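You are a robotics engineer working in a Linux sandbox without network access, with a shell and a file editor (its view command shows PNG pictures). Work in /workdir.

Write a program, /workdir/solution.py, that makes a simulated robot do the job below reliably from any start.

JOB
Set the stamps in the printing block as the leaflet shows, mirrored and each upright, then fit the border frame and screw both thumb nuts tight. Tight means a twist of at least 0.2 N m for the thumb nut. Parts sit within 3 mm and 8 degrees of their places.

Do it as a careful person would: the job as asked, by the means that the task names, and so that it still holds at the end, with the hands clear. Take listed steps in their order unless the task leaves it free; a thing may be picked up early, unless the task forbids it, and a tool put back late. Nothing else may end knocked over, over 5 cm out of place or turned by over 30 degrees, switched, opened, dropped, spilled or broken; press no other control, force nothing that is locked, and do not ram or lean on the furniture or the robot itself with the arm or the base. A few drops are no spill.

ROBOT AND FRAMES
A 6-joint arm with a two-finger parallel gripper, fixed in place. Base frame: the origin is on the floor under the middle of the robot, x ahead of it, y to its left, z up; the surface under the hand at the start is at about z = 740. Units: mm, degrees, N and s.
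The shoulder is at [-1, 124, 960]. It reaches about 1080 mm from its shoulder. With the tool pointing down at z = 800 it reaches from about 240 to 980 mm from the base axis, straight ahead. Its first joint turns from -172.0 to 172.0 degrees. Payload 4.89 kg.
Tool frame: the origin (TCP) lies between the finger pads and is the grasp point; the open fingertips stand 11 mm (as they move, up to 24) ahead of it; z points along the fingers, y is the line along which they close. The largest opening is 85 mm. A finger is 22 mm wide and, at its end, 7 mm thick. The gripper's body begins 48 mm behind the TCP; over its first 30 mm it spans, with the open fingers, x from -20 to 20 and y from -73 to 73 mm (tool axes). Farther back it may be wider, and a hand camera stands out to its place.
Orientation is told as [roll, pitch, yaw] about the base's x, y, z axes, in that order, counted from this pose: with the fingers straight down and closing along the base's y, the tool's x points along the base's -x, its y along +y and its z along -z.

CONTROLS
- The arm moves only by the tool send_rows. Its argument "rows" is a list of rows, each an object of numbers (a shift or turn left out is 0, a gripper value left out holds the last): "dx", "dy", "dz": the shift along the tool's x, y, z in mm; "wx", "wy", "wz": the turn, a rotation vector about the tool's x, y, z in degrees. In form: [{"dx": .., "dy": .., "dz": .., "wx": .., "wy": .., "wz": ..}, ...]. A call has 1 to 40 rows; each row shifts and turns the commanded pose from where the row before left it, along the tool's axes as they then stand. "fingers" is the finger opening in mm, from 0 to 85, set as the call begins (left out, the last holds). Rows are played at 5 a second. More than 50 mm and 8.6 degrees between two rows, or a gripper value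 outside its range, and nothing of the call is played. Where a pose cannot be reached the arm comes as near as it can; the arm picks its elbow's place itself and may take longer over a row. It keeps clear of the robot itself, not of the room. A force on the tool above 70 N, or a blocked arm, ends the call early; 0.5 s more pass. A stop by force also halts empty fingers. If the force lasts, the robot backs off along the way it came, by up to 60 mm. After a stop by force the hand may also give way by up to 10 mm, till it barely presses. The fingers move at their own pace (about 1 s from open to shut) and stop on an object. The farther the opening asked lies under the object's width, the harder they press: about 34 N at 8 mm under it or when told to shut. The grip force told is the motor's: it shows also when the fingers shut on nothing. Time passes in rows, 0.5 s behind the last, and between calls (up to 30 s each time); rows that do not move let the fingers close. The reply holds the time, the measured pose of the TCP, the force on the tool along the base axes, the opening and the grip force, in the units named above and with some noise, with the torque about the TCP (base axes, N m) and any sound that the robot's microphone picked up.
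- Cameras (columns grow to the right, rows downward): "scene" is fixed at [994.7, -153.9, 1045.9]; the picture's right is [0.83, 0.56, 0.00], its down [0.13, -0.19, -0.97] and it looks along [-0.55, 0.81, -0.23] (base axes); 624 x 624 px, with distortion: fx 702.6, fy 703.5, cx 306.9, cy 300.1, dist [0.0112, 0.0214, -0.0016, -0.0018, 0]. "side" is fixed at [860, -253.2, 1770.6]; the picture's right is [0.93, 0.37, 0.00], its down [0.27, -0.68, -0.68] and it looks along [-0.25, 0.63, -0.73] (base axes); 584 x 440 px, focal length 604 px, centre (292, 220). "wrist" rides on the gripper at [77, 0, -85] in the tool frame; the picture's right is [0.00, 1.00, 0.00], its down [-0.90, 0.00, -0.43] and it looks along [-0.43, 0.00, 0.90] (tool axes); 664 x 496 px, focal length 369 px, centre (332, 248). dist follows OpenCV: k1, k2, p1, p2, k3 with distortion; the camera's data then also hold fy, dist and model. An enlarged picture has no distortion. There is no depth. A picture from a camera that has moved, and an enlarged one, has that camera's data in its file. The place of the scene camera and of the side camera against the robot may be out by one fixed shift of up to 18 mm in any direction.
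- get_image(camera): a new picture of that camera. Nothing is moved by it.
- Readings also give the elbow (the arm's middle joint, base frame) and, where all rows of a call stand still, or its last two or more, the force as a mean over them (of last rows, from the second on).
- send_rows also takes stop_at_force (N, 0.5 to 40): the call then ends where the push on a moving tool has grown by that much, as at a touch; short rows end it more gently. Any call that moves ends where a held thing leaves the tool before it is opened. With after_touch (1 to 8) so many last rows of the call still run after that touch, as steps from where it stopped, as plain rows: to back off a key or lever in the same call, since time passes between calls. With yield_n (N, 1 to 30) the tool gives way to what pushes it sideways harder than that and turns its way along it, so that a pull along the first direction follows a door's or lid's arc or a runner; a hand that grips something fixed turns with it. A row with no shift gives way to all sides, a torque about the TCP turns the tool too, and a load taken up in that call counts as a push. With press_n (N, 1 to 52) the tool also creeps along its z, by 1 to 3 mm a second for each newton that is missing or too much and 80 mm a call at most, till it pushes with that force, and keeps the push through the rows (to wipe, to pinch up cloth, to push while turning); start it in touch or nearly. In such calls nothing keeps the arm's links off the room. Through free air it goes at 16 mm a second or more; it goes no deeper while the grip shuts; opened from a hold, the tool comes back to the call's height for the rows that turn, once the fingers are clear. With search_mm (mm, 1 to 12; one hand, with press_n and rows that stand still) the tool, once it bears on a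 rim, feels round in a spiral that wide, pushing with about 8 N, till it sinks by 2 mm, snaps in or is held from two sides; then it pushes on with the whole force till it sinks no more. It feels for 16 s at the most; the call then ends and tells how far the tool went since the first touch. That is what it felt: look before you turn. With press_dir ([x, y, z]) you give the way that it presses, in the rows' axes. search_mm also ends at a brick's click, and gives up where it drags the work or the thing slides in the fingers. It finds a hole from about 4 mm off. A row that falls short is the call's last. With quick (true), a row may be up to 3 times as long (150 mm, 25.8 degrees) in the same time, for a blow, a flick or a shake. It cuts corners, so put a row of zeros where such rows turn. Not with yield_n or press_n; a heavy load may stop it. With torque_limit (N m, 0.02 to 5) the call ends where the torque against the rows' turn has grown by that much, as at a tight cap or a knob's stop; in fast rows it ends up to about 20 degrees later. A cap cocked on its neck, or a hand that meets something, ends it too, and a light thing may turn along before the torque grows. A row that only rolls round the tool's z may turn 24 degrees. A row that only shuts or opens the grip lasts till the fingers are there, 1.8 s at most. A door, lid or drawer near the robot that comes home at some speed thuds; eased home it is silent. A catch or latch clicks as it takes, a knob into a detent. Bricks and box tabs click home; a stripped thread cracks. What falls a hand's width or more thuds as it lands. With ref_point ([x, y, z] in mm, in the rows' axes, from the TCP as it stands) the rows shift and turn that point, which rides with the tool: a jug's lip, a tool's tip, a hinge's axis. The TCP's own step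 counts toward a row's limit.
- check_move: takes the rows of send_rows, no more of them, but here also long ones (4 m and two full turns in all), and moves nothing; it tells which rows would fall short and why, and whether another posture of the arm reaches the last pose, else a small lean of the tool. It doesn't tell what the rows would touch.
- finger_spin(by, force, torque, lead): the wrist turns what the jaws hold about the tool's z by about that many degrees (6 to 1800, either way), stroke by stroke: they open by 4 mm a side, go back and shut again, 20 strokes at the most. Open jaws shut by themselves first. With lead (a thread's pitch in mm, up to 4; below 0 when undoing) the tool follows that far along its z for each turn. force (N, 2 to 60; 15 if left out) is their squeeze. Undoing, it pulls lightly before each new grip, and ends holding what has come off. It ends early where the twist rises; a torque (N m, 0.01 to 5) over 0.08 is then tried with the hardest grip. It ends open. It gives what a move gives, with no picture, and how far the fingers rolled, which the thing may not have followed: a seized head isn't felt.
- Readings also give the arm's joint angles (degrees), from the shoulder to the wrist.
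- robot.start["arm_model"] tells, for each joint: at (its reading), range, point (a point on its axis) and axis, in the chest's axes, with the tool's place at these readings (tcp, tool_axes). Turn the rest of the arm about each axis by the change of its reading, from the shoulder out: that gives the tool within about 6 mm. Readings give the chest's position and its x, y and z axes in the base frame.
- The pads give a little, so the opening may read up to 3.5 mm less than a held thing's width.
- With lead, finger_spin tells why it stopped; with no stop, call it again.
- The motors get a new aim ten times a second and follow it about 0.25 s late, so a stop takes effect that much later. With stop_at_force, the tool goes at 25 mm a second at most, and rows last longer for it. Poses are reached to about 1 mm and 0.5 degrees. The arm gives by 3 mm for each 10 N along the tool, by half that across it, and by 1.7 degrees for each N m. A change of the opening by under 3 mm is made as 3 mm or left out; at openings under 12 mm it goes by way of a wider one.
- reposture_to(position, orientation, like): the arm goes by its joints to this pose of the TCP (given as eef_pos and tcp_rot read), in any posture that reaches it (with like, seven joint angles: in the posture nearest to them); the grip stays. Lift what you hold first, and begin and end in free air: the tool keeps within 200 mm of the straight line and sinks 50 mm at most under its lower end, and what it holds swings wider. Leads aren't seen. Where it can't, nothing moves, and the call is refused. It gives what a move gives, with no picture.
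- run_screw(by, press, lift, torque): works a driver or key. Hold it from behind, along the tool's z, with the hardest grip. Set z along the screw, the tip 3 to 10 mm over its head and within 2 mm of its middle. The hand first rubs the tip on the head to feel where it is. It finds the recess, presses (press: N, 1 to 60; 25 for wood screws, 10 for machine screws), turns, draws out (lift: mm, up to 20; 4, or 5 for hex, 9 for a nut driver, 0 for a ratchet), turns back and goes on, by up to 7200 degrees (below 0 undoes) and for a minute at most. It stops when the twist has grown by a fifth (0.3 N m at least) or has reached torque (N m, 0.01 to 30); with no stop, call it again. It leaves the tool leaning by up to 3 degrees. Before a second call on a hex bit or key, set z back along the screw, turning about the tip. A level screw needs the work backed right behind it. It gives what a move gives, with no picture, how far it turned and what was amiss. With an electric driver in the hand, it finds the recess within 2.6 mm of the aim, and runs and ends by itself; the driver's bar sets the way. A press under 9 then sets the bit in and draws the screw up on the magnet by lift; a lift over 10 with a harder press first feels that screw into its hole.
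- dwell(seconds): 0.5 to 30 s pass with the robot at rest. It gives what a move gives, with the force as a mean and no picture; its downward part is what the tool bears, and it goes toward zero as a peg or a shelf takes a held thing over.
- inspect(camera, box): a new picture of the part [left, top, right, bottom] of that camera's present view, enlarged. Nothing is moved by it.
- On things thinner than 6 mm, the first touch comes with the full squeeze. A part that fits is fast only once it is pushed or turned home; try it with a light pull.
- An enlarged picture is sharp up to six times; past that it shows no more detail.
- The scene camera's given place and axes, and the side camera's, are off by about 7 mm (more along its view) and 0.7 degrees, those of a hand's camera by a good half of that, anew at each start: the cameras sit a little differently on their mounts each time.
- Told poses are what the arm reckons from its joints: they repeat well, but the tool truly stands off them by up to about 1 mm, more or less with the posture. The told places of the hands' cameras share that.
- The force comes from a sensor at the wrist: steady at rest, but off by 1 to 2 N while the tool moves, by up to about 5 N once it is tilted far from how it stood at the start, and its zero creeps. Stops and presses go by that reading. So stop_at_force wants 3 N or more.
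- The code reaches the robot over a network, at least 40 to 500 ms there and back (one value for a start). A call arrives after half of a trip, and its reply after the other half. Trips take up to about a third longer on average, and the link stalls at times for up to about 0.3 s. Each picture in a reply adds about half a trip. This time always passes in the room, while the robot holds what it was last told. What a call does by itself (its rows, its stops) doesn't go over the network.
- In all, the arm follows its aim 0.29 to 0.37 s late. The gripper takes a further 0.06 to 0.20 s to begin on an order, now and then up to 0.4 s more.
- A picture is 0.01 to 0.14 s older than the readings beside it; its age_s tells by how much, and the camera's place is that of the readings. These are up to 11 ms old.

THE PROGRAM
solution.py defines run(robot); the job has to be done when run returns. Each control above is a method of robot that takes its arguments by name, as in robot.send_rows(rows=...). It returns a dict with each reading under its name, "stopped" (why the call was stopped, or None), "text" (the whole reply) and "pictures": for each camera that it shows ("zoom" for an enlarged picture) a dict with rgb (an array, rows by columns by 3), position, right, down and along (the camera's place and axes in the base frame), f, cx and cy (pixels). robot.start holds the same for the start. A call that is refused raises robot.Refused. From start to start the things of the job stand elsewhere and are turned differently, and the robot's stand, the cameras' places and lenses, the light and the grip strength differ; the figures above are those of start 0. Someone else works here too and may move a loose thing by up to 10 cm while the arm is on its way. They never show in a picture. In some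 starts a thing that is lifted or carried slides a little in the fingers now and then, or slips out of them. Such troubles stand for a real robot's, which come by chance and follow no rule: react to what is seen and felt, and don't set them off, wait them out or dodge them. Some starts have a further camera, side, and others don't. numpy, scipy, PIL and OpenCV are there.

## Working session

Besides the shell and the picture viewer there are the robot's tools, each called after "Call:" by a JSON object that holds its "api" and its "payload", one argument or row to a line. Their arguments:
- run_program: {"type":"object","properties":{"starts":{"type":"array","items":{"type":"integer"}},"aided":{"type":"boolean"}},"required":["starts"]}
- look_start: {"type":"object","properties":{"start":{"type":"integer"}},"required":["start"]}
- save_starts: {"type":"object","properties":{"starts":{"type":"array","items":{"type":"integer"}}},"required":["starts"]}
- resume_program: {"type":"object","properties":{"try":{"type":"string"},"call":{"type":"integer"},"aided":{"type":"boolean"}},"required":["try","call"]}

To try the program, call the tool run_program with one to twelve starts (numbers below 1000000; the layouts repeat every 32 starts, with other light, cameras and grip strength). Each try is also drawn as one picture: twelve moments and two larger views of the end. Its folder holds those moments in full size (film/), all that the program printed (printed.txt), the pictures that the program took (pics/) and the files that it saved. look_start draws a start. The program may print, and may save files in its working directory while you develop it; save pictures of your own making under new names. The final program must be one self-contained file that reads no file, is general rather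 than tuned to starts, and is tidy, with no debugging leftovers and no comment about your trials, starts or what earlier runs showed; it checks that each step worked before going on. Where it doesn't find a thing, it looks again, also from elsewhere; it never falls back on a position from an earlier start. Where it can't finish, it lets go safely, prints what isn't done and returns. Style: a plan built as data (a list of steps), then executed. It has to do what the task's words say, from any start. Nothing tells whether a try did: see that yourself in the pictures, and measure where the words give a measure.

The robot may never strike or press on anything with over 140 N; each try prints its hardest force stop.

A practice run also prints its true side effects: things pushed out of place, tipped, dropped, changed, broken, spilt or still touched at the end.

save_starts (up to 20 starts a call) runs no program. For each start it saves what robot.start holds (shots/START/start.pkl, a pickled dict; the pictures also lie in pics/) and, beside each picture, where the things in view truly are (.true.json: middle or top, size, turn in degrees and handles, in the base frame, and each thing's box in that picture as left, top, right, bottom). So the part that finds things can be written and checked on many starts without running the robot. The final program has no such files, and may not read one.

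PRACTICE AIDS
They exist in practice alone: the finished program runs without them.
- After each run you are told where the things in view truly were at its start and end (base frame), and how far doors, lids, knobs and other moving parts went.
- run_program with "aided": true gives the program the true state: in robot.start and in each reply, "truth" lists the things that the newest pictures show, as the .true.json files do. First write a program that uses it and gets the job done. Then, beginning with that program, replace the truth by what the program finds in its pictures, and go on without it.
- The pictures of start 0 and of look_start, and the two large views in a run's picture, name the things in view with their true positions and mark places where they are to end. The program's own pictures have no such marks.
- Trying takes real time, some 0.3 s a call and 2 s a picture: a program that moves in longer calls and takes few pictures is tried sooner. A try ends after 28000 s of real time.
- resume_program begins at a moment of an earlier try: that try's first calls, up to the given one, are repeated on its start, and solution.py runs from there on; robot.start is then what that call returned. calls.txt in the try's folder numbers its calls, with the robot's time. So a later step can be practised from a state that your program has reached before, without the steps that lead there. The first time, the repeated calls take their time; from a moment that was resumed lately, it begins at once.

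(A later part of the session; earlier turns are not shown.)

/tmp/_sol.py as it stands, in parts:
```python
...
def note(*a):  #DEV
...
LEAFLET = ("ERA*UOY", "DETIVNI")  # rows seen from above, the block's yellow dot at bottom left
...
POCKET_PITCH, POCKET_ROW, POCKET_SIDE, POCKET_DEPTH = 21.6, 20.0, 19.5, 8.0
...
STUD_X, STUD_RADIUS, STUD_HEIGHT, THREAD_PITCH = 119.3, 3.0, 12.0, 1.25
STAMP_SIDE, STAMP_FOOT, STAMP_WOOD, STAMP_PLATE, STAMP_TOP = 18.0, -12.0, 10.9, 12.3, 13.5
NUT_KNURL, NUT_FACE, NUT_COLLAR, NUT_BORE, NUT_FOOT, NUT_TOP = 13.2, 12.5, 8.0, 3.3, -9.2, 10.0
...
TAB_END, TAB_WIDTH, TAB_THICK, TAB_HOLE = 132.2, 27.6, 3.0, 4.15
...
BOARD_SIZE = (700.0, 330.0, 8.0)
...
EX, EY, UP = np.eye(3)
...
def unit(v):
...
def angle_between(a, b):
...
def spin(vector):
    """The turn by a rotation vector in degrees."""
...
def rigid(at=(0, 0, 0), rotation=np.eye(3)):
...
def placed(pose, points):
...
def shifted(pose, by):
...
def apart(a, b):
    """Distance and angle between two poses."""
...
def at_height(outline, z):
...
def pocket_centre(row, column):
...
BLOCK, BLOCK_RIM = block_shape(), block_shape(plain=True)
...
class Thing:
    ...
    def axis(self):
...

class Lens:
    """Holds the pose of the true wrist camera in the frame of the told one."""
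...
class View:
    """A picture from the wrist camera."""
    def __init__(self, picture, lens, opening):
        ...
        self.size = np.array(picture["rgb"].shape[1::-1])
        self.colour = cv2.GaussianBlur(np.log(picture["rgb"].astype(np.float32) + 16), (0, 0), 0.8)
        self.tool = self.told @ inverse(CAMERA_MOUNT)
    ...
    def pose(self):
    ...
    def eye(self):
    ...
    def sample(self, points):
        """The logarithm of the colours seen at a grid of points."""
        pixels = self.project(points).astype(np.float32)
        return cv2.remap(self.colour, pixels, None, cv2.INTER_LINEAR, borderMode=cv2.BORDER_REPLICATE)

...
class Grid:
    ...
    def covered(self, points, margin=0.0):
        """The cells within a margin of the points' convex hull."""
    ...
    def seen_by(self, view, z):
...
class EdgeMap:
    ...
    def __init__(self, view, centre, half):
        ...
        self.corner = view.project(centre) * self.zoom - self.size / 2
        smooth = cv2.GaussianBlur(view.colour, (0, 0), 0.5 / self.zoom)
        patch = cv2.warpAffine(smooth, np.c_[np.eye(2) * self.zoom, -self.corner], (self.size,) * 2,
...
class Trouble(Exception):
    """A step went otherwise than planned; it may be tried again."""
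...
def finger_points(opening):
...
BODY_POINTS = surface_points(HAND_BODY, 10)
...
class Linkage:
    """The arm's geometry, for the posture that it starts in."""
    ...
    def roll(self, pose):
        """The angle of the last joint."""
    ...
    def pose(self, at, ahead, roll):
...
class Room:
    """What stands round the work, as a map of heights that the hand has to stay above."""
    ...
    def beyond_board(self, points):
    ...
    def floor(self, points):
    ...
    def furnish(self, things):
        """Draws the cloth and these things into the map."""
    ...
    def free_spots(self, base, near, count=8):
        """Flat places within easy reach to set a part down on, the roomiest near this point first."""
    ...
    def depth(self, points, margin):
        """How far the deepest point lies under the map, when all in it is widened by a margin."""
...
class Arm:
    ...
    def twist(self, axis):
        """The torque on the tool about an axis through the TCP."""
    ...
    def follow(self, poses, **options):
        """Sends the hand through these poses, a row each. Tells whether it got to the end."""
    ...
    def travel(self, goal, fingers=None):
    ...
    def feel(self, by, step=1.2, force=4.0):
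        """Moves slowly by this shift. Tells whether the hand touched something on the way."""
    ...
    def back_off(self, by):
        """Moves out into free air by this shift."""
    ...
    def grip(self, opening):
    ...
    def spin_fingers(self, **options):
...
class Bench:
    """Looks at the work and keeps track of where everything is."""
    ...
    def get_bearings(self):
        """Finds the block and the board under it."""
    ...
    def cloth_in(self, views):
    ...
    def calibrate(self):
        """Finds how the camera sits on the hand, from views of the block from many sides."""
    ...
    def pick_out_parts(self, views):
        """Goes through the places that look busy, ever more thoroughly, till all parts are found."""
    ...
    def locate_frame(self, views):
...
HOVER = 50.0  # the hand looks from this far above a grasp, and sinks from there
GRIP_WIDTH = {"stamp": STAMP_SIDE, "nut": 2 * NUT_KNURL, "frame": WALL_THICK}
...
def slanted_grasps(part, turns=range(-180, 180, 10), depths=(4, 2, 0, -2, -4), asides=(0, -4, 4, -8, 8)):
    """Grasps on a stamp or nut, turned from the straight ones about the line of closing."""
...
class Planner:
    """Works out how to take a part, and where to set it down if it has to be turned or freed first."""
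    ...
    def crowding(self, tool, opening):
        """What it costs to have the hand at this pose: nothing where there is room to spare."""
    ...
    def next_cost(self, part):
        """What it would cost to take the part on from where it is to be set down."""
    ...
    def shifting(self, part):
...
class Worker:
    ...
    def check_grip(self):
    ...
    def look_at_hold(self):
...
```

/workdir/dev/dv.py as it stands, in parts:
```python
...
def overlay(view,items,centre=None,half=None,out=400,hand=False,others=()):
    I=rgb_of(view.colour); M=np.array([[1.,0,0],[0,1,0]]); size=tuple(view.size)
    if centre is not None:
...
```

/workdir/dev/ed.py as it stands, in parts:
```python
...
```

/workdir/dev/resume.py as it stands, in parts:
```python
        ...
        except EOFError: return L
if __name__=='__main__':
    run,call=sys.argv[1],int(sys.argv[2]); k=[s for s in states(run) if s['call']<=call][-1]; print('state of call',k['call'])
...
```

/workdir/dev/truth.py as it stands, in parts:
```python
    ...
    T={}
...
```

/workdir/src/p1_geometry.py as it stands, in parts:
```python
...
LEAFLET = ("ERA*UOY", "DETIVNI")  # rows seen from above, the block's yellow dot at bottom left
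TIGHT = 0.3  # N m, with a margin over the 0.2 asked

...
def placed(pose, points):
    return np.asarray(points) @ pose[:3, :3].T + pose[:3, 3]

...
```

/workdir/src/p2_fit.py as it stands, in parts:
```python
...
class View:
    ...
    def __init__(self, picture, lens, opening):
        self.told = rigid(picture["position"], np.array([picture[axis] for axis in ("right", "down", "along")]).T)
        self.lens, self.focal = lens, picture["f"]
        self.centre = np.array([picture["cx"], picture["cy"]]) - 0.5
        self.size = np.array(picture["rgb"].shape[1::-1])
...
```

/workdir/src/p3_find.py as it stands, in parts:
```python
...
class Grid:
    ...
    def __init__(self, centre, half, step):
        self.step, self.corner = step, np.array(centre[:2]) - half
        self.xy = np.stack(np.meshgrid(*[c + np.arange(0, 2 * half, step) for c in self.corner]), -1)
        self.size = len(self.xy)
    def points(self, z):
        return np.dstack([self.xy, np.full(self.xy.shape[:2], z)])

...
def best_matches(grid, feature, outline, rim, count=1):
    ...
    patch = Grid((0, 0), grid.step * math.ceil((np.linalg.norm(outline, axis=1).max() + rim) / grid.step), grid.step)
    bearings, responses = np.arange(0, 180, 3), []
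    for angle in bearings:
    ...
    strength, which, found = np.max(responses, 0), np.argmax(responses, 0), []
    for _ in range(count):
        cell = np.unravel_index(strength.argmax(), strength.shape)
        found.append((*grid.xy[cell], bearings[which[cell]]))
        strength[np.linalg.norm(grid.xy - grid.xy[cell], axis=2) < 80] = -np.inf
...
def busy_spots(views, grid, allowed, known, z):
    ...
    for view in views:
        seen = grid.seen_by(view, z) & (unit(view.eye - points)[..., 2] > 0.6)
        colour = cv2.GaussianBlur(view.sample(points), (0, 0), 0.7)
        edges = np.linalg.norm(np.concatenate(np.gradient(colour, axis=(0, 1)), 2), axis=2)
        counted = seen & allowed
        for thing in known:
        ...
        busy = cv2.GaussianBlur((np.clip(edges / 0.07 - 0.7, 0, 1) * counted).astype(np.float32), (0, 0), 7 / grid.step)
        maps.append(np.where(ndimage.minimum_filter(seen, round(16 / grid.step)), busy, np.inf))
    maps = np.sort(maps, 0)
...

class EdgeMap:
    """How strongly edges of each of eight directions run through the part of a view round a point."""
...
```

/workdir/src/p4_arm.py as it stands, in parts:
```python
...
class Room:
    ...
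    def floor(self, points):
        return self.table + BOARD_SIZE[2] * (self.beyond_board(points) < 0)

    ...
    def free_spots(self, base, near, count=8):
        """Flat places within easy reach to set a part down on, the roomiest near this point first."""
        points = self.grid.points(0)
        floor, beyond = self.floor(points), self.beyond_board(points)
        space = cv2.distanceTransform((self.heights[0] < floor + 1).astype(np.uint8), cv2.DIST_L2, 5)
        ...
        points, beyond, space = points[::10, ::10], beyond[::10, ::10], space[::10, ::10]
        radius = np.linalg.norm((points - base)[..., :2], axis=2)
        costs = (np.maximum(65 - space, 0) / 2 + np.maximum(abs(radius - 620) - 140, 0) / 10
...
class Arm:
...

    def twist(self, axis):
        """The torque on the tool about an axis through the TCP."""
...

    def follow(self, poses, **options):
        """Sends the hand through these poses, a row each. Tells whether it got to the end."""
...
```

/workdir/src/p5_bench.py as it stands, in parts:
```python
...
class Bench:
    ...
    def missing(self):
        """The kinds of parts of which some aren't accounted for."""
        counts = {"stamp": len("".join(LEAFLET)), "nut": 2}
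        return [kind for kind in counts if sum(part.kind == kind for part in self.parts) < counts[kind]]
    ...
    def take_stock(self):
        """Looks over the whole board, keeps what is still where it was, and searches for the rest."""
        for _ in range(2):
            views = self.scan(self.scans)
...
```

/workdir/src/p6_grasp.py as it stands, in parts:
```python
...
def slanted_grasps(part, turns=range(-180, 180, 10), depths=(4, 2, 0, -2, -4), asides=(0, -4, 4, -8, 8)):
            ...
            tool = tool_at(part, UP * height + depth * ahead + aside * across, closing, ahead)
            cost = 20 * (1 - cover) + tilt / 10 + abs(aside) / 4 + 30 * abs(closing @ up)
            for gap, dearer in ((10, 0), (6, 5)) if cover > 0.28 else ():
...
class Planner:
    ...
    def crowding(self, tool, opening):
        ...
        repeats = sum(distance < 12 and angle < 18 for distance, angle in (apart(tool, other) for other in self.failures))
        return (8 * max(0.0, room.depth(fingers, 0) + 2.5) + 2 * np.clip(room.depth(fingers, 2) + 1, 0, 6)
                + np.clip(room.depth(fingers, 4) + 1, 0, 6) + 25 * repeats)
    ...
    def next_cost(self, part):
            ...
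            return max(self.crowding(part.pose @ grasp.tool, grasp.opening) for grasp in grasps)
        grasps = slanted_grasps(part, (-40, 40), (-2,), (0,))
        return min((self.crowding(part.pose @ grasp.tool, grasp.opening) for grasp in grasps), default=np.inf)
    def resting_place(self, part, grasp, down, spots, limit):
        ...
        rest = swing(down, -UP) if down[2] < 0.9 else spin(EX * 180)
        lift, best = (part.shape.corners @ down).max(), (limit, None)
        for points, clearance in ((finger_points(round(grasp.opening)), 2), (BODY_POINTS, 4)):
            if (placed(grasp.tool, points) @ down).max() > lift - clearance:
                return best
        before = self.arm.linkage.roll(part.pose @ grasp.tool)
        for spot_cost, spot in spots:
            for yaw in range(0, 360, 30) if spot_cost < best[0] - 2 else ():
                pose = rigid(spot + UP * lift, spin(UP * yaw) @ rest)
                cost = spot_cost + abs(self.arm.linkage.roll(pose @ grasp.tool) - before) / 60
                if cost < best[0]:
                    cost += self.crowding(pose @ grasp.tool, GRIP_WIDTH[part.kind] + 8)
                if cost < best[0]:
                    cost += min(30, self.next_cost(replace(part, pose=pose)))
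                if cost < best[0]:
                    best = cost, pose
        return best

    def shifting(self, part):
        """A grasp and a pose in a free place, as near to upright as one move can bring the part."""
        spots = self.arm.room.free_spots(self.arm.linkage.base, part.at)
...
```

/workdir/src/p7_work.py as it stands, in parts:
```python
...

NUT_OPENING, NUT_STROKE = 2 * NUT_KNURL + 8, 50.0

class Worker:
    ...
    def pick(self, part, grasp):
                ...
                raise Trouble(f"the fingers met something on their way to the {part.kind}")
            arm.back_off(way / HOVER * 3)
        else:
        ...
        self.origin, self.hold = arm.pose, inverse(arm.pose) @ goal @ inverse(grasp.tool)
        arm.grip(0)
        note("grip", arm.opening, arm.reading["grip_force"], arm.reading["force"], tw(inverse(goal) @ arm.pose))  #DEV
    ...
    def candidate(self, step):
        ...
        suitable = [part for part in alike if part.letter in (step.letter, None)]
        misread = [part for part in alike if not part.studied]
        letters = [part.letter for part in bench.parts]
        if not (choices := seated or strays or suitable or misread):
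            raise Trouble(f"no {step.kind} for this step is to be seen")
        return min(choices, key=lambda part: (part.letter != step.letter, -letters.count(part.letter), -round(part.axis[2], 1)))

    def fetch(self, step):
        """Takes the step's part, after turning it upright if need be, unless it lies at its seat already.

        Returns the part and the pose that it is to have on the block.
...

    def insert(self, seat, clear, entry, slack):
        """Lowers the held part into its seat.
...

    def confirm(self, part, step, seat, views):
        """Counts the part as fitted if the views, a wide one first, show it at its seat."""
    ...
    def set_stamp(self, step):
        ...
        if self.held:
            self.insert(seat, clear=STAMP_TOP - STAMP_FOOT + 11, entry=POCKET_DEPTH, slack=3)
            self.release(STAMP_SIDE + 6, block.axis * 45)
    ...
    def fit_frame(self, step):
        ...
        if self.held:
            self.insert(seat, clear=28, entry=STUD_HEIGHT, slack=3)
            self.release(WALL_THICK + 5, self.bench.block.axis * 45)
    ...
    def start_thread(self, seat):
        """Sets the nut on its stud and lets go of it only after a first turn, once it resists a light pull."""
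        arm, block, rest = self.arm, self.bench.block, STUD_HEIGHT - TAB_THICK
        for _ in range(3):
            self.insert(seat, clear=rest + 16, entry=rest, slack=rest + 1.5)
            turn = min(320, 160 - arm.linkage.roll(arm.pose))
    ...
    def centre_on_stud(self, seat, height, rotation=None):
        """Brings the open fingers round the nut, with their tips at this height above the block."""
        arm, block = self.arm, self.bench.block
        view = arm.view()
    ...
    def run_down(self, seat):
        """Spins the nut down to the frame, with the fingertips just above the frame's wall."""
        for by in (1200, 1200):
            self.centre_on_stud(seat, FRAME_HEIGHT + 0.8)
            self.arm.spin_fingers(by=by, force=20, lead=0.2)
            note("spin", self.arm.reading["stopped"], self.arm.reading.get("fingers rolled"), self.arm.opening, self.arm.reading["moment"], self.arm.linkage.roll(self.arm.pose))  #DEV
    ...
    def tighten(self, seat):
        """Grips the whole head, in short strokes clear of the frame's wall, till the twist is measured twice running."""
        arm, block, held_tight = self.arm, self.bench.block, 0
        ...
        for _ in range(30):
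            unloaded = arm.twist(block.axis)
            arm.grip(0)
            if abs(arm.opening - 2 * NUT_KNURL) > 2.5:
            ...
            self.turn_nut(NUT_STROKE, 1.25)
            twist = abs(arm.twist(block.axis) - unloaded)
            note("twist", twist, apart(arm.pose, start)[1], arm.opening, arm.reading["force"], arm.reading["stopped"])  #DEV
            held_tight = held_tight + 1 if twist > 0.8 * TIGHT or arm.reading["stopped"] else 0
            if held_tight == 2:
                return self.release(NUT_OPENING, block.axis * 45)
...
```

```bash
cd /workdir; grep -E "blocked" runs/019_start*/log.txt | cut -c1-150; cd dev; python3 - <<'E'
from rl import *
r=Run('019_start14'); cs=[c for c in sorted(r.M) if 1020<=c<=1030 or 1095<=c<=1102]; print(cs); r.show(cs,4,.45)
E
grep -A14 "#1181 TROUBLE" ../runs/019_start14/log.txt | head -1;  awk '$2>"#1230" && $2<"#1330" && length($2)==5' ../runs/019_start14/log.txt | grep -E "nut|lower|grip" | cut -c1-140
```

```text
[1021, 1023, 1025, 1027, 1095, 1097, 1099, 1101]
2091s #1181 TROUBLE the fingers didn't close properly on the nut
2146s #1233 sits nut None 0.76 [ 0.2 -0.1 -0.2 -0.8  0.   0.1]
2154s #1239 study nut None -> None 0.88 [205.3 540.3 750.2] 179.97 14.15
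2154s #1239 STEP screw the right thumb nut tight
2161s #1245 study nut None -> None 0.90 [205.1 540.4 750.3] 179.97 0.16
2161s #1245 shift nut None 113.00 tilt 50.03 40.00 to [197.6 537.3 753.3] 90.00 open 38.40
2181s #1247 hover nut None 0.79 [-0.2 -0.5  0. ] 0.54
2195s #1255 grip 24.80 21.40 [1.0, -1.5, -0.4] [ 0.1  0.4 -0.8  0.   0.3 -0.1]
2202s #1259 hold nut None 0.70 [2.  0.3 1.7] [-0.2  0.2 -0.2] 23.60
2210s #1262 lowered [0.3 0.4 1.9] [-0.6, 2.1, -0.4] stopped in row 7: the force on the tool changed by as much as was asked; the commanded p
2224s #1271 study nut None -> None 0.86 [192.9 539.6 753.3] 89.94 5.21
2224s #1271 shift nut None 10.57 tilt 39.94 50.00 to [197.6 537.3 749.2] 0.00 open 38.40
2232s #1273 hover nut None 0.77 [-0.5  0.5  0.1] 0.04
2248s #1283 grip 26.00 22.00 [1.0, -0.6, -2.6] [-0.5  0.4  0.4 -0.1  0.  -0.2]
2256s #1287 hold nut None 0.89 [ 0.7  0.4 -0.2] [0.2 2.4 0.2] 26.00
2263s #1290 lowered [-0.6  0.5  3. ] [-0.2, 1.8, -1.8] stopped in row 6: the force on the tool changed by as much as was asked; the commande
2275s #1299 study nut None -> None 0.91 [196.8 536.9 749.3] 0.02 0.96
2277s #1301 hover nut None 0.90 [-0.1  0.1  0.1] 0.30
2294s #1311 grip 26.40 21.60 [-0.5, -0.1, -0.3] [ 0.5 -0.4 -0.3 -0.3 -0.1 -0.1]
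2302s #1315 hold nut None 0.94 [ 0.2 -0.2 -0.9] [-0.1 -0.7 -0. ] 26.40
```

View /workdir/pics/v.png

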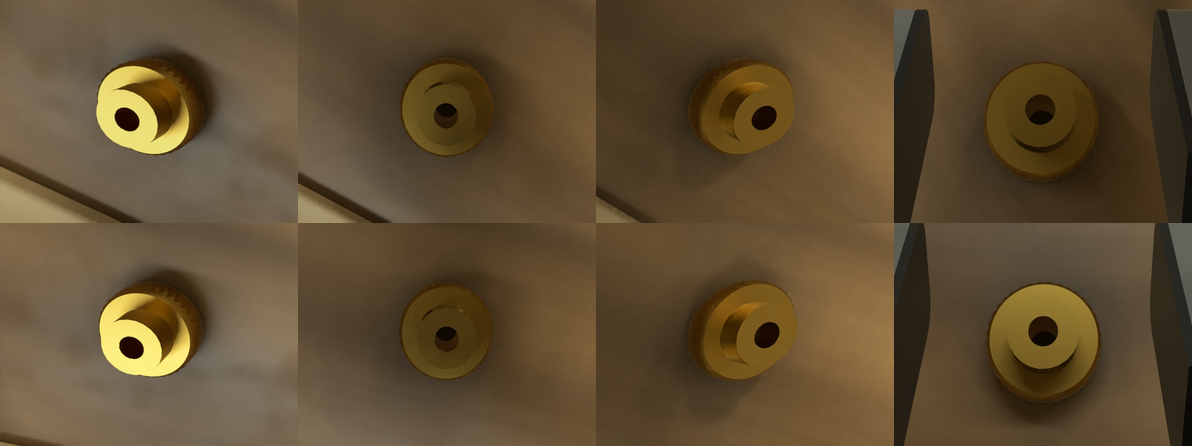

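```bash
cd /workdir/dev; cat > t15.py <<'E'
from rl import *
import functools
def setup(run,call):
    k=[x for x in states(run) if x['call']<=call][-1]
    class A: pass
    a=A(); a.linkage=Linkage(start(int(run.split('start')[1])%32)); a.room=Room(k['board'])
    a.room.cloth=np.unpackbits(k['cloth'])[:680*680].reshape(680,680).repeat(2,0).repeat(2,1)>0
    return a,Run(run).things(call)
if __name__=='__main__':
  for run,call,at in (('019_start14',1019,(183,535)),('019_start10',676,(746,224))):
    a,T=setup(run,call); p=min(T,key=lambda t:np.linalg.norm(t.at[:2]-at)); a.room.furnish([t for t in T if t is not p]); P=Planner(a)
    for i in range(3):
        t0=time.time(); g,pose=P.shifting(p); tool=p.pose@g.tool
        pad=placed(tool,[[x,0,z] for x,z in((-11,23.7),(11,23.7))])-p.at
        h=unit(np.cross(tool[:3,1],UP))
        print(run,'tilt',round(angle_between(tool[:3,2],-UP)),'corners (h,z above table)',[(round(c@h,1),round(c[2]+p.at[2]-740,1)) for c in pad],'next',angle_between(pose[:3,2],UP),round(time.time()-t0,1)); p.pose=pose
        if p.axis[2]>.9: break
E
OMP_NUM_THREADS=1 python3 t15.py; rm -f log.txt
```

```text
019_start14 tilt 50 corners (h,z above table) [(np.float64(1.9), np.float64(2.9)), (np.float64(-12.2), np.float64(19.8))] next 90.0 29.1
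019_start14 tilt 40 corners (h,z above table) [(np.float64(12.1), np.float64(4.7)), (np.float64(-4.7), np.float64(18.8))] next 0.0 0.3
019_start10 tilt 50 corners (h,z above table) [(np.float64(4.5), np.float64(-0.2)), (np.float64(-9.6), np.float64(16.7))] next 90.0 126.5
019_start10 tilt 0 corners (h,z above table) [(np.float64(6.0), np.float64(9.3)), (np.float64(-16.0), np.float64(9.3))] next 90.0 37.3
019_start10 tilt 0 corners (h,z above table) [(np.float64(6.0), np.float64(9.3)), (np.float64(-16.0), np.float64(9.3))] next 90.0 35.1
```

```bash
cd /workdir; grep -B42 "#466 TROUBLE" runs/019_start6/log.txt | grep -v settled | cut -c1-130 | head -24;  grep -A70 "#466 TROUBLE" runs/019_start6/log.txt | grep -vE "sits|settled" | cut -c1-130 | head -24; grep -E "spot|study" runs/019_start6/log.txt | awk '$2<"#13" && length($2)<5' | cut -c1-110 | head -30
```

```text
684s #411 inserted 8.00 [-0.1, -0.4, -0.2] stopped in row 4: the force on the tool changed by as much as was asked; the commanded 
686s #413 hold stamp E 0.97 [ 0.1  0.  -0.1] [-0.1 -0.  -0.1] 18.00
686s #414 block 0.83 [-0.2 -0.1  0.1  0.1  0.1  0. ]
686s #414 line up 36.50 [ 0.1 -0.1  0.1 -0.1  0.   0.1]
691s #417 block 0.86 [ 0.1  0.  -0.3 -0.1 -0.1  0. ]
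691s #417 line up 11.00 [ 0.3 -0.5  0.6 -0.1  0.1  0.1]
698s #422 inserted 7.40 [-0.8, -0.3, 0.7] stopped in row 4: the force on the tool changed by as much as was asked; the commanded p
700s #424 hold stamp E 0.97 [ 0.  0. -0.] [-0. -0.  0.] 18.00
700s #425 block 0.83 [-0.1 -0.1  0.2  0.1 -0.  -0.1]
700s #425 line up 36.50 [ 0.2  0.2 -0.3  0.   0.2  0.2]
710s #431 block 0.85 [ 0.1  0.2 -0.1 -0.1 -0.   0. ]
710s #431 line up 11.00 [ 1.  -0.5  0.1  0.  -0.3 -0.3]
714s #434 inserted 9.00 [-1.1, -0.4, 0.8] stopped in row 4: the force on the tool changed by as much as was asked; the commanded p
716s #436 hold stamp E 0.97 [ 0.  0. -0.] [-0.  0.  0.] 18.00
716s #437 block 0.83 [-0.2 -0.1  0.   0.1  0.  -0. ]
716s #437 line up 36.50 [-2.1  0.7 -0.8  0.2 -0.4 -0.4]
721s #440 block 0.85 [-0.2 -0.1  0.  -0.1 -0.   0. ]
721s #440 line up 11.00 [-0.4 -0.2  0.7 -0.1  0.2  0.1]
727s #444 inserted 9.20 [-0.2, 0.1, 1.3] stopped in row 4: the force on the tool changed by as much as was asked; the commanded po
729s #446 hold stamp E 0.95 [ 0.  0. -0.] [ 0. -0.  0.] 18.00
729s #447 block 0.82 [ 0.1 -0.1 -0.3 -0.1  0.2  0. ]
729s #447 line up 36.50 [ 0.6 -0.4 -0.8 -0.2  0.   0.1]
738s #453 block 0.85 [ 0.   0.2  0.4  0.  -0.1 -0. ]
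738s #453 line up 11.00 [-0.6 -0.8  0.   0.4  0.3  0.1]
757s #466 TROUBLE the stamp doesn't go into its place
768s #470 lowered [ 0.8 -0.5  0. ] [-0.5, -0.2, 0.2] stopped in row 8: the force on the tool changed by as much as was asked; the 
820s #517 block 0.75 [-0.1  0.6 -0.2  1.   0.1  0. ]
830s #524 block 0.80 [ 0.4 -0.1  0.4 -0.4 -0.3 -0. ]
830s #524 frame 0.94 [422.5 730.2 747.8  -0.   -0.2 139.8]
840s #530 study stamp V -> A 0.96 [103.  658.5 748.9] 90.01 0.08
840s #530 spot stamp E 0.98 [214.9 742.1 759.9] 0.05
840s #530 STEP set the stamp E in row 2, pocket 2
853s #536 study stamp E -> E 1.08 [215.1 742.1 759.9] 0.06 0.22
859s #538 hover stamp E 0.99 [-0.  -0.1 -0. ] 0.06
872s #545 grip 18.00 37.60 [-1.2, 0.1, 0.6] [-0.1  0.  -0.  -0.3 -0.1  0. ]
881s #549 hold stamp E 0.96 [ 0.4  0.2 -0.5] [ 0.  -0.4  0. ] 18.00
881s #550 block 0.83 [ 0.  -0.3  0.1 -0.1 -0.1 -0.1]
881s #550 line up 36.50 [-1.4  0.1  0.4 -0.1  0.2 -0.2]
890s #556 block 0.87 [-0.1  0.1  0.1 -0.2  0.1  0. ]
890s #556 line up 11.00 [-0.   0.2 -0.4 -0.3  0.1 -0.3]
894s #558 inserted 0.70 [-0.4, -0.4, -0.1] stopped in row 10: the force on the tool changed by as much as was asked; the commanded
898s #562 block 0.83 [-0.1 -0.  -0.1  0.1 -0.1 -0.1]
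898s #562 STEP set the stamp T in row 2, pocket 3
907s #568 study stamp T -> T 1.04 [177.2 814.5 760. ] 0.08 0.03
914s #570 hover stamp T 0.98 [ 0.1 -0.3 -0. ] 0.09
930s #579 grip 18.00 36.80 [-1.1, 0.0, 0.1] [-0.2 -1.   0.  -0.3  0.   0.1]
942s #583 hold stamp T 0.92 [ 0.1 -0.8 -0.4] [-0.3 -0.3 -0. ] 18.00
942s #584 block 0.84 [ 0.1 -0.1  0.3  0.   0.1  0. ]
199s #120 study stamp E -> E 1.07 [551.4 543.3 759.9] 0.04 0.32
```

```bash
cd /workdir; awk '{c=substr($2,2)+0} c>=380 && c<=411' runs/019_start6/log.txt | cut -c1-130;  awk '{c=substr($2,2)+0} c>=411 && c<=466' runs/019_start6/log.txt | grep -A2 "line up 11" | grep -v "^--" | cut -c1-70; cd dev; python3 - <<'E'
from rl import *
r=Run('019_start6'); print([c for c in sorted(r.M) if 395<=c<=420 or 524<c<532]); 
E
```

```text
632s #380   settled [ 0.2  0.2  0.4  0.1 -0.   0. ]
635s #381 inserted -0.10 [-0.9, -0.7, 2.4] None
640s #385 block 0.81 [ 0.2 -0.2  0.2  0.3 -0.1 -0.2]
640s #385 sits stamp D 0.96 [-0.3 -0.1  0.1 -0.1 -0.2 -0.2]
640s #385 STEP set the stamp E in row 2, pocket 2
648s #391 study stamp E -> E 1.07 [213.7 742.7 760. ] 0.03 0.44
653s #393 hover stamp E 0.98 [ 0.3 -0.1 -0. ] 0.05
664s #398 grip 18.00 36.40 [-0.8, 0.0, 0.3] [ 0.2  0.1  0.3 -0.3 -0.1 -0. ]
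672s #402 hold stamp E 0.96 [ 0.3  0.2 -0.3] [ 0.  -0.4  0. ] 18.00
672s #403 block 0.83 [-0.1  0.  -0.1 -0.2 -0.   0.1]
672s #403 line up 36.50 [-1.3 -0.3 -0.5 -0.2  0.5  0.1]
678s #407   settled [-0.1 -0.2  0.1 -0.1  0.   0.1]
681s #409 block 0.85 [ 0.2  0.  -0.  -0.2 -0.   0. ]
681s #409 line up 11.00 [ 0.1 -0.1  0.4 -0.2  0.1  0.1]
682s #410   settled [ 0.  -0.   0.5 -0.2  0.1  0.1]
684s #411 inserted 8.00 [-0.1, -0.4, -0.2] stopped in row 4: the force on the tool changed by as much as was asked; the commanded 
691s #417 line up 11.00 [ 0.3 -0.5  0.6 -0.1  0.1  0.1]
697s #421   settled [ 0.1  0.5  1.1 -0.1  0.1  0.1]
698s #422 inserted 7.40 [-0.8, -0.3, 0.7] stopped in row 4: the force 
710s #431 line up 11.00 [ 1.  -0.5  0.1  0.  -0.3 -0.3]
712s #433   settled [ 0.1  0.2  0.2  0.  -0.3 -0.3]
714s #434 inserted 9.00 [-1.1, -0.4, 0.8] stopped in row 4: the force 
721s #440 line up 11.00 [-0.4 -0.2  0.7 -0.1  0.2  0.1]
725s #443   settled [-0.1  0.1  0.  -0.1  0.2  0.1]
727s #444 inserted 9.20 [-0.2, 0.1, 1.3] stopped in row 4: the force o
738s #453 line up 11.00 [-0.6 -0.8  0.   0.4  0.3  0.1]
741s #455   settled [-0.1  0.4  0.1  0.4  0.3  0.1]
742s #456 inserted 8.90 [-1.1, -1.0, 0.4] stopped in row 4: the force 
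751s #463 line up 11.00 [-0.2  0.7  0.9 -0.2  0.2  0.1]
753s #464   settled [-0.1 -0.5  0.1 -0.2  0.2  0.1]
754s #465 inserted 8.50 [-0.3, -0.2, 0.6] stopped in row 5: the force 
[402, 403, 409, 413, 414, 417, 526, 528, 530]
```

```bash
cd /workdir/dev; python3 - <<'E'
from rl import *
r=Run('019_start6'); T=r.things(400); 
ims=[]
for c in (409,555 if 555 in r.M else 556):
    v=r.view(c,18); b=T[0]; seat=b.pose@rigid((*pocket_centre(1,1),4))
    ims.append(overlay(v,[(BLOCK,b.pose)],seat[:3,3],40,420))
ims.append(cv2.resize(rawpic(r.M[402])['rgb'],(420,420)))
for c in (526,528,530): ims.append(cv2.resize(rawpic(r.M[c])['rgb'][:,84:580],(420,420)))
mont(ims,'/workdir/pics/v.png',3,1)
E
```

```text
(no output)
```

View /workdir/pics/v.png

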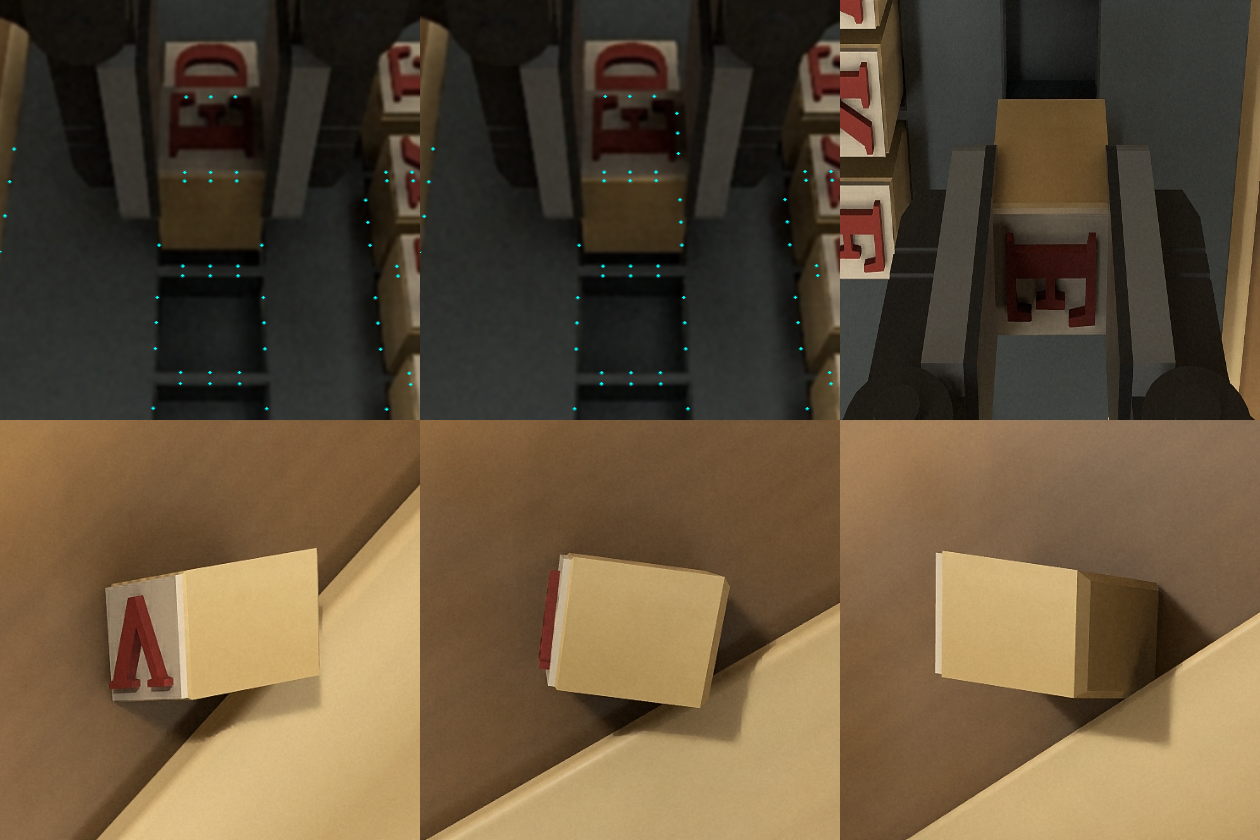

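```bash
cd /workdir/dev; cat > t16.py <<'E'
# offline survey replay with memory/time figures: t16.py RUN
from rl import *
import resource
def mem(t): print(t,round(resource.getrusage(0).ru_maxrss/1024),'MB',round(time.process_time(),1),'s',flush=True)
run=sys.argv[1]; M=picmap(run); cs=sorted(M); mem('start')
class A:
    lens=Lens(); linkage=Linkage(start(int(run.split('start')[1])%32)); picture_size=np.array([664,496]); it=iter(cs)
    def view(s,box=None): return View(rawpic(M[next(s.it)]),s.lens,85)
    def close_up(s,*a): return s.view()
    def face(s,*a): pass
b=Bench(A()); b.sweep=lambda r,w:[b.arm.view() for _ in range(len(r)*len(w))]
b.get_bearings(); mem('bearings'); b.calibrate(); mem('cal')
V=[b.arm.view() for _ in range(int(sys.argv[2]) if len(sys.argv)>2 else 30)]; mem('views'); b.room.cloth=b.cloth_in(b.overview+V); mem('cloth'); b.locate_frame(V); mem('frame'); b.room.furnish(b.things); mem('furnish')
b.study=lambda p:True
b.pick_out_parts(V); mem('parts'); b.room.free_spots(b.arm.linkage.base,b.block.at); mem('spots')
print([(p.letter or p.kind,*np.round(p.at).astype(int).tolist()) for p in b.parts])
E
OMP_NUM_THREADS=1 python3 t16.py 019_start3; rm -f log.txt
```

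```text
start 82 MB 0.3 s
bearings 353 MB 3.8 s
cal 475 MB 8.6 s
views 475 MB 9.1 s
cloth 475 MB 10.5 s
frame 478 MB 12.6 s
furnish 478 MB 12.7 s
parts 808 MB 39.4 s
spots 808 MB 39.6 s
[('O', 341, 652, 760), ('E', 736, 464, 760), ('V', 246, 516, 752), ('N', 801, 282, 760), ('D', 726, 207, 760), ('T', 366, 752, 760), ('U', 750, 378, 760), ('nut', 224, 645, 757), ('R', 694, 268, 760), ('Y', 789, 367, 760), ('stamp', 291, 768, 750), ('A', 431, 702, 760), ('I', 283, 655, 760), ('I', 650, 289, 760), ('nut', 713, 338, 757), ('stamp', 217, 714, 749)]
```

```bash
cd /workdir; cat > /tmp/e2.py <<'E'
import sys; sys.path.insert(0,'/workdir/dev')
from ed import *
sub('p1','''    return np.asarray(points) @ pose[:3, :3].T + pose[:3, 3]''','''    points = np.asarray(points)
    pose = pose.astype(np.result_type(points, np.float32), copy=False)
    return points @ pose[:3, :3].T + pose[:3, 3]''')
sub('p1','TIGHT = 0.3','LETTERS = [letter for row in LEAFLET for letter in row]\nTIGHT = 0.3')
sub('p2','self.lens, self.focal = lens, picture["f"]','self.lens, self.focal = lens, float(picture["f"])')
sub('p2','np.array([picture["cx"], picture["cy"]]) - 0.5','np.float32([picture["cx"], picture["cy"]]) - 0.5')
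sub('p3','''        self.xy = np.stack(np.meshgrid(*[c + np.arange(0, 2 * half, step) for c in self.corner]), -1)''','''        self.xy = np.stack(np.meshgrid(*[np.float32(c + np.arange(0, 2 * half, step)) for c in self.corner]), -1)''')
sub('p3','np.full(self.xy.shape[:2], z)])','np.full(self.xy.shape[:2], z, np.float32)])')
between('p3','    bearings, responses = np.arange(0, 180, 3), []','    for _ in range(count):','''    strength, bearings, found = np.full(feature.shape, -np.inf), np.zeros(feature.shape), []
    for angle in range(0, 180, 3):
        corners = at_height(outline, 0) @ spin(UP * angle).T
        inside = patch.covered(corners)
        if rim < 10:
            inside = patch.covered(corners, 3) & ~ndimage.binary_erosion(inside)
        around = ndimage.binary_dilation(inside, iterations=round(rim / grid.step)) & ~inside
        kernel = (inside / inside.sum() - around / around.sum()).astype(np.float32)
        response = cv2.filter2D(feature.astype(np.float32), -1, kernel, borderType=cv2.BORDER_CONSTANT)
        bearings[response > strength] = angle
        strength = np.maximum(strength, response)
''')
sub('p3','bearings[which[cell]]','bearings[cell]')
between('p3','        seen = grid.seen_by(view, z) & (unit(view.eye - points)[..., 2] > 0.6)','        counted = seen & allowed','''        steep = np.linalg.norm(grid.xy - np.float32(view.eye[:2]), axis=2) < 1.33 * (view.eye[2] - z)
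        seen = grid.seen_by(view, z) & steep
        colour = cv2.GaussianBlur(view.sample(points), (0, 0), 0.7)
        edges = np.sqrt(sum((np.gradient(colour, axis=axis) ** 2).sum(2) for axis in (0, 1)))
''')
between('p3','        maps.append(np.where(ndimage.minimum_filter(seen','class EdgeMap','''        maps.append(np.where(ndimage.minimum_filter(seen, round(16 / grid.step)), busy, np.inf)[::2, ::2].copy())
    maps = np.array(maps)
    maps.sort(0)
    count = np.isfinite(maps).sum(0)
    busy = np.where(count > 0, np.take_along_axis(maps, (count // 3)[None], 0)[0], 0)
    peaks = (busy == ndimage.maximum_filter(busy, round(10 / grid.step))) & (busy > 0.03)
    return points[::2, ::2][peaks][np.argsort(-busy[peaks])].astype(float)


''')
sub('p4','''        return self.table + BOARD_SIZE[2] * (self.beyond_board(points) < 0)''','''        return np.where(self.beyond_board(points) < 0, self.board[2, 3], self.table)''')
between('p4','        points = self.grid.points(0)\n        floor, beyond','        radius = np.linalg.norm((points - base)','''        bare = self.heights[0] < self.floor(self.grid.points(0)) + 1
        space = cv2.distanceTransform(bare.astype(np.uint8), cv2.DIST_L2, 5)[::10, ::10]
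        points = self.grid.points(0)[::10, ::10].astype(float)
        points[..., 2], beyond = self.floor(points), self.beyond_board(points)
''')
sub('p5','{"stamp": len("".join(LEAFLET)), "nut": 2}','{"stamp": len(LETTERS), "nut": 2}')
# planner
sub('p6','''        grasps = slanted_grasps(part, (-40, 40), (-2,), (0,))''','''        grasps = slanted_grasps(part, (-40, 40), (2, -2), (0,))''')
sub('p6','cost = 20 * (1 - cover)','cost = 30 * (1 - cover)')
sub('p6','8 * max(0.0, room.depth(fingers, 0) + 2.5)','8 * max(0.0, room.depth(fingers, 0) + 1.5)')
sub('p7','arm.back_off(way / HOVER * 3)','arm.back_off(way / HOVER * 1.2)')
between('p7','        misread = [part for part in alike if not part.studied]','    def fetch','''        letters = [part.letter for part in bench.parts]
        misread = [part for part in alike if letters.count(part.letter) > LETTERS.count(part.letter)
                   and not (part.studied and part.axis[2] > 0.85)]
        if not (choices := seated or strays or suitable or misread):
            raise Trouble(f"no {step.kind} for this step is to be seen")
        return min(choices, key=lambda part: (part.letter != step.letter, -round(part.axis[2], 1)))

''')
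E
python3 /tmp/e2.py; cd dev; OMP_NUM_THREADS=1 python3 t16.py 019_start3; OMP_NUM_THREADS=1 python3 t15.py; rm -f log.txt
```

```text
start 82 MB 0.3 s
bearings 240 MB 3.6 s
cal 347 MB 8.3 s
views 347 MB 8.8 s
cloth 347 MB 10.1 s
frame 347 MB 12.1 s
furnish 357 MB 12.1 s
parts 443 MB 36.5 s
spots 443 MB 36.6 s
[('O', 341, 652, 760), ('E', 736, 464, 760), ('V', 246, 516, 752), ('N', 801, 282, 760), ('D', 726, 207, 760), ('U', 750, 378, 760), ('T', 366, 752, 760), ('nut', 224, 645, 757), ('R', 694, 268, 760), ('Y', 789, 367, 760), ('stamp', 290, 768, 749), ('A', 431, 702, 760), ('I', 283, 655, 760), ('I', 650, 289, 760), ('nut', 713, 338, 757), ('stamp', 217, 714, 749)]
019_start14 tilt 50 corners (h,z above table) [(np.float64(1.9), np.float64(2.9)), (np.float64(-12.2), np.float64(19.8))] next 90.00000000000001 2.1
019_start14 tilt 50 corners (h,z above table) [(np.float64(9.0), np.float64(2.3)), (np.float64(-5.1), np.float64(19.1))] next 0.0 0.2
019_start10 tilt 40 corners (h,z above table) [(np.float64(11.5), np.float64(14.8)), (np.float64(-5.4), np.float64(0.7))] next 90.0 1.4
019_start10 tilt 40 corners (h,z above table) [(np.float64(6.0), np.float64(25.3)), (np.float64(-10.9), np.float64(11.1))] next 0.0 0.1
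```

```bash
cd /workdir; python3 - <<'E'
import sys; sys.path.insert(0,'/workdir/dev')
from ed import *
sub('p2','''        self.colour = cv2.GaussianBlur(np.log(picture["rgb"].astype(np.float32) + 16), (0, 0), 0.8)''','''        logarithm = np.log(picture["rgb"].astype(np.float32) + 16)
        self.colour = (cv2.GaussianBlur(logarithm, (0, 0), 0.8) / COLOUR_UNIT).astype(np.uint16)''')
sub('p2','borderMode=cv2.BORDER_REPLICATE)','borderMode=cv2.BORDER_REPLICATE) * COLOUR_UNIT')
sub('p2','class Lens:','COLOUR_UNIT = np.float32(1e-4)\n\n\nclass Lens:')
sub('p3','cv2.GaussianBlur(view.colour, (0, 0), 0.5 / self.zoom)','cv2.GaussianBlur(view.colour * COLOUR_UNIT, (0, 0), 0.5 / self.zoom)')
E
sed -i 's/I=rgb_of(view.colour)/I=rgb_of(view.colour*COLOUR_UNIT)/' dev/dv.py; cd dev; OMP_NUM_THREADS=1 python3 t16.py 019_start5 | tail -4;  python3 - <<'E'
from t15 import *
a,T=setup('019_start14',1019); p=min(T,key=lambda t:np.linalg.norm(t.at[:2]-(183,535))); a.room.furnish([t for t in T if t is not p]); P=Planner(a); print(p.at,p.axis)
spots=a.room.free_spots(a.linkage.base,p.at); spots=[(c-spots[0][0],s) for c,s in spots]
g0,_=P.shifting(p); R=[]
for g in slanted_grasps(p):
    tool=p.pose@g.tool
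    if g.opening<37 or abs(g.tool[:3,1]@g0.tool[:3,1])<.99 or angle_between(g.tool[:3,2],g0.tool[:3,2])>15: continue
    tilt=angle_between(tool[:3,2],-UP)
    if tilt<35: continue
    pad=placed(tool,[[x,0,23.7] for x in(-11,11)])-p.at; c=pad[pad[:,2].argmin()]; h=unit(tool[:3,2]*[1,1,0])
    R.append((g.cost+P.crowding(tool,g.opening),g.cost,tilt,c@h,c[2]+p.at[2]-740))
print(np.array(sorted(R)[:10]))
E
rm -f log.txt
```

```text
furnish 306 MB 11.6 s
parts 378 MB 34.4 s
spots 378 MB 34.5 s
[('E', 802, 563, 760), ('N', 903, 418, 760), ('U', 840, 308, 760), ('O', 485, 791, 760), ('V', 418, 713, 760), ('D', 839, 390, 760), ('R', 735, 357, 760), ('Y', 913, 339, 760), ('nut', 458, 819, 757), ('A', 548, 682, 760), ('nut', 878, 250, 749), ('I', 499, 742, 760), ('I', 775, 284, 760), ('E', 336, 593, 760), ('T', 304, 686, 760), ('*', 374, 551, 760)]
[183.11 534.8  750.22] [ 0.  0. -1.]
[[14.79 13.34 39.98 -1.02  1.77]
 [21.3  21.3  39.98 -2.31  3.3 ]
 [22.92 22.92 49.98 -1.94  2.93]
 [25.79  8.45 39.98  0.26  0.24]
 [32.2  20.3  39.98 -5.37  0.73]
 [39.27 10.51 39.98 -4.09 -0.8 ]
 [51.23  5.61 39.98 -2.8  -2.33]
 [59.47 19.3  39.98 -8.44 -1.84]
 [66.54  9.51 39.98 -7.15 -3.37]
 [77.44  4.61 39.98 -5.87 -4.9 ]]
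```

```bash
cd /workdir; cat > /tmp/e3.py <<'E'
import sys; sys.path.insert(0,'/workdir/dev')
from ed import *
sub('p6','cost = 30 * (1 - cover) +','cost = 45 * (1 - cover ** 0.7) +')
between('p6','        lift, best = (part.shape.corners @ down).max(), (limit, None)','    def shifting','''        lift, best = (part.shape.corners @ down).max(), (limit, None)
        drop = max(0.0, (placed(grasp.tool, finger_points(round(grasp.opening))) @ down).max() + 2 - lift)
        if drop > 5 or (placed(grasp.tool, BODY_POINTS) @ down).max() > lift - 4:
            return best
        before = self.arm.linkage.roll(part.pose @ grasp.tool)
        for spot_cost, spot in spots:
            for yaw in range(0, 360, 30) if spot_cost + drop < best[0] - 2 else ():
                pose = rigid(spot + UP * lift, spin(UP * yaw) @ rest)
                tool = shifted(pose @ grasp.tool, UP * drop)
                cost = spot_cost + drop + abs(self.arm.linkage.roll(tool) - before) / 60
                if cost < best[0]:
                    cost += self.crowding(tool, GRIP_WIDTH[part.kind] + 8)
                if cost < best[0]:
                    cost += min(30, self.next_cost(replace(part, pose=pose)))
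                if cost < best[0]:
                    best = cost, pose
        return best

''')
between('p7','    def insert(self','    def confirm(','''    def insert(self, seat):
        """Lowers the held part into its seat."""
        arm, block, fit = self.arm, self.bench.block, FITS[self.held.kind]
        near = fit.entry + 3
        arm.travel(self.tool_over(seat, fit.clear))
        for x, y in NUDGES:
            self.look_at_hold()
            self.line_up(seat, fit.clear)
            if not arm.feel(block.axis * (near - fit.clear), step=2.5):
                self.line_up(shifted(seat, (x, y, 0)), near)
                start = arm.pose[:3, 3]
                if not arm.feel(block.axis * -7, force=fit.push):
                    arm.feel(block.axis * (6 - near), force=3.5)
                self.check_grip()
                gap = near + (arm.pose[:3, 3] - start) @ block.axis
                note("inserted", gap, arm.reading["force"], arm.reading["stopped"])  #DEV
                if gap < fit.slack:
                    return
            else: note("met", arm.reading["force"], arm.pose[:3, 3] - self.tool_over(seat, 0)[:3, 3])  #DEV
            arm.back_off(block.axis * ((self.tool_over(seat, fit.clear) - arm.pose)[:3, 3] @ block.axis))
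        raise Trouble(f"the {self.held.kind} doesn't go into its place")

''')
sub('p7','NUT_OPENING, NUT_STROKE = 2 * NUT_KNURL + 8, 50.0','''# Gaps above its seat at which a part is clear of all on the block, begins to go in, and counts as in;
# and the force that it may be pushed in with.
Fit = collections.namedtuple("Fit", "clear entry slack push")
FITS = {"stamp": Fit(STAMP_TOP - STAMP_FOOT + 11, POCKET_DEPTH, 3, 9), "frame": Fit(28, STUD_HEIGHT, 3, 3.5),
        "nut": Fit(25, STUD_HEIGHT - TAB_THICK, STUD_HEIGHT - TAB_THICK + 1.5, 3.5)}
NUDGES = ((0, 0), (0, 0), (1.1, 0), (-1.1, 0), (0, 1.1), (0, -1.1))
NUT_OPENING, NUT_STROKE = 2 * NUT_KNURL + 8, 50.0''')
sub('p7','self.insert(seat, clear=STAMP_TOP - STAMP_FOOT + 11, entry=POCKET_DEPTH, slack=3)','self.insert(seat)')
sub('p7','self.insert(seat, clear=28, entry=STUD_HEIGHT, slack=3)','self.insert(seat)')
sub('p7','self.insert(seat, clear=rest + 16, entry=rest, slack=rest + 1.5)','self.insert(seat)')
sub('p7','arm, block, rest = self.arm, self.bench.block, STUD_HEIGHT - TAB_THICK','arm, block = self.arm, self.bench.block')
sub('p7','''        for by in (1200, 1200):''','''        for _ in range(2):''')
sub('p7','spin_fingers(by=by,','spin_fingers(by=900,')
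between('p7','            unloaded = arm.twist(block.axis)\n','            arm.grip(0)','')
between('p7','            twist = abs(arm.twist','            if held_tight == 2','''            note("twist", apart(arm.pose, start)[1], arm.opening, arm.reading["moment"], arm.reading["stopped"])  #DEV
            held_tight = held_tight + 1 if "torque" in (arm.reading["stopped"] or "") else 0
''')
between('p4','    def twist(self, axis):','    def follow(','')
sub('p7','till the twist is measured twice running','till it holds the torque twice running')
E
python3 /tmp/e3.py; cd dev; OMP_NUM_THREADS=1 python3 t15.py; OMP_NUM_THREADS=1 timeout 500 python3 t12.py 1 3 7 9 13 14 19 24 29 31; rm -f log.txt; cd ..; grep -B6 -A12 "not caught" runs/019_start11/log.txt | cut -c1-140 | grep -vE "block|settled"; grep -B3 -A3 "sits nut None 0.00" runs/019_start{8,14}/log.txt | cut -c1-120
```

```text
019_start14 tilt 40 corners (h,z above table) [(np.float64(15.8), np.float64(15.9)), (np.float64(-1.0), np.float64(1.8))] next 90.00000000000001 3.7
019_start14 tilt 50 corners (h,z above table) [(np.float64(9.0), np.float64(2.3)), (np.float64(-5.1), np.float64(19.1))] next 0.0 0.2
019_start10 tilt 40 corners (h,z above table) [(np.float64(15.8), np.float64(15.9)), (np.float64(-1.0), np.float64(1.7))] next 90.00000000000001 3.0
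019_start10 tilt 50 corners (h,z above table) [(np.float64(5.1), np.float64(27.1)), (np.float64(-9.0), np.float64(10.2))] next 0.0 0.1
1 Y(0/0 c0)(40/50 c1) N(10/10 c0)(40/50 c1) 2
3 *(0/0 c0)(40/50 c1) E(50/40 c5) 2
7 Y(50/40 c6) 1
9 *(10/10 c0) U(10/10 c2) Y(20/20 c0) D(10/10 c0) T(10/10 c0)(40/50 c1) 3
13 E(10/10 c4) R(0/0 c0) A(0/0 c0) D(40/50 c1) N(0/0 c0) 2
14 *(0/0 c0)(40/50 c1) D(0/0 c0)(40/50 c1) N(0/0 c0)(40/50 c1) 2
19 O(30/30 c0) Y(40/50 c1) D(10/10 c0) E(40/40 c0) V(10/10 c0) 2
24 A(0/0 c0) O(10/10 c0) D(50/40 c0) I(0/0 c0) 2
29 E(20/20 c0) R(20/20 c0) A(10/10 c0) U(0/0 c3)(40/50 c1) O(10/10 c0) I(10/10 c0) 3
31 U(40/50 c1) T(0/0 c6) V(10/10 c0) 2
1825s #1019 line up 12.00 [-0.1 -0.5  0.3 -0.   0.  -0.3]
1829s #1022 inserted 8.93 [0.9, -1.3, -1.0] stopped in row 4: the force on the tool changed by as much as was asked; the commanded pose now 
1836s #1023 started 254.51 None [-1.5, -2.4, -1.4] 26.80
1838s #1024 not caught [1.1, -1.1, -1.2]
1849s #1028 hold nut None 0.95 [ 0.8 -0.  -0.1] [-0.3  0.8  0. ] 26.80
1849s #1029 line up 25.00 [-0.8  0.6 -0.1  0.2 -0.8  0.1]
1856s #1035 line up 12.00 [ 1.  -0.1  0.6 -0.2  0.2  0. ]
1861s #1038 inserted 8.33 [0.7, -1.7, -0.3] stopped in row 5: the force on the tool changed by as much as was asked; the commanded pose now 
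1868s #1039 started 255.19 None [1.0, -5.1, -1.0] 26.00
1870s #1040 caught [3.3, -3.7, 0.6]
1939s #1045 spin None 890.00 39.60 [0.21, 0.09, 0.02] 149.77
runs/019_start8/log.txt-1991s #970 sits stamp N 0.80 [-0.4  0.2  0.  -0.3  0.  -0.2]
runs/019_start8/log.txt-1991s #970 sits stamp I 0.88 [-0.3  0.5  0.   0.2  0.3  0.6]
runs/019_start8/log.txt-1991s #970 sits nut None 0.76 [ 0.3  0.3  0.  -0.5  0.1 -0.1]
runs/019_start8/log.txt:1991s #970 sits nut None 0.00 [ 0. -0.  0. -0. -0.  0.]
runs/019_start8/log.txt-2000s #976 sits nut None 0.91 [-0.2 -0.2  0.8 -0.6  0.1 -0.4]
runs/019_start8/log.txt-2002s #977 END cpu 63.13
--
runs/019_start14/log.txt-2553s #1382 sits stamp N 0.82 [-0.5  0.8  0.   0.1 -0.5  0.7]
runs/019_start14/log.txt-2553s #1382 sits stamp I 0.81 [-0.1 -0.5 -0.   0.1  0.3  0.5]
runs/019_start14/log.txt-2553s #1382 sits nut None 0.74 [ 0.2  0.2  0.  -0.4  0.2 -0.6]
runs/019_start14/log.txt:2553s #1382 sits nut None 0.00 [ 0.  0.  0.  0. -0.  0.]
runs/019_start14/log.txt-2561s #1388 sits nut None 0.90 [-0.  -0.7  0.8 -0.5 -0.3  0.6]
runs/019_start14/log.txt-2563s #1389 END cpu 351.61
```

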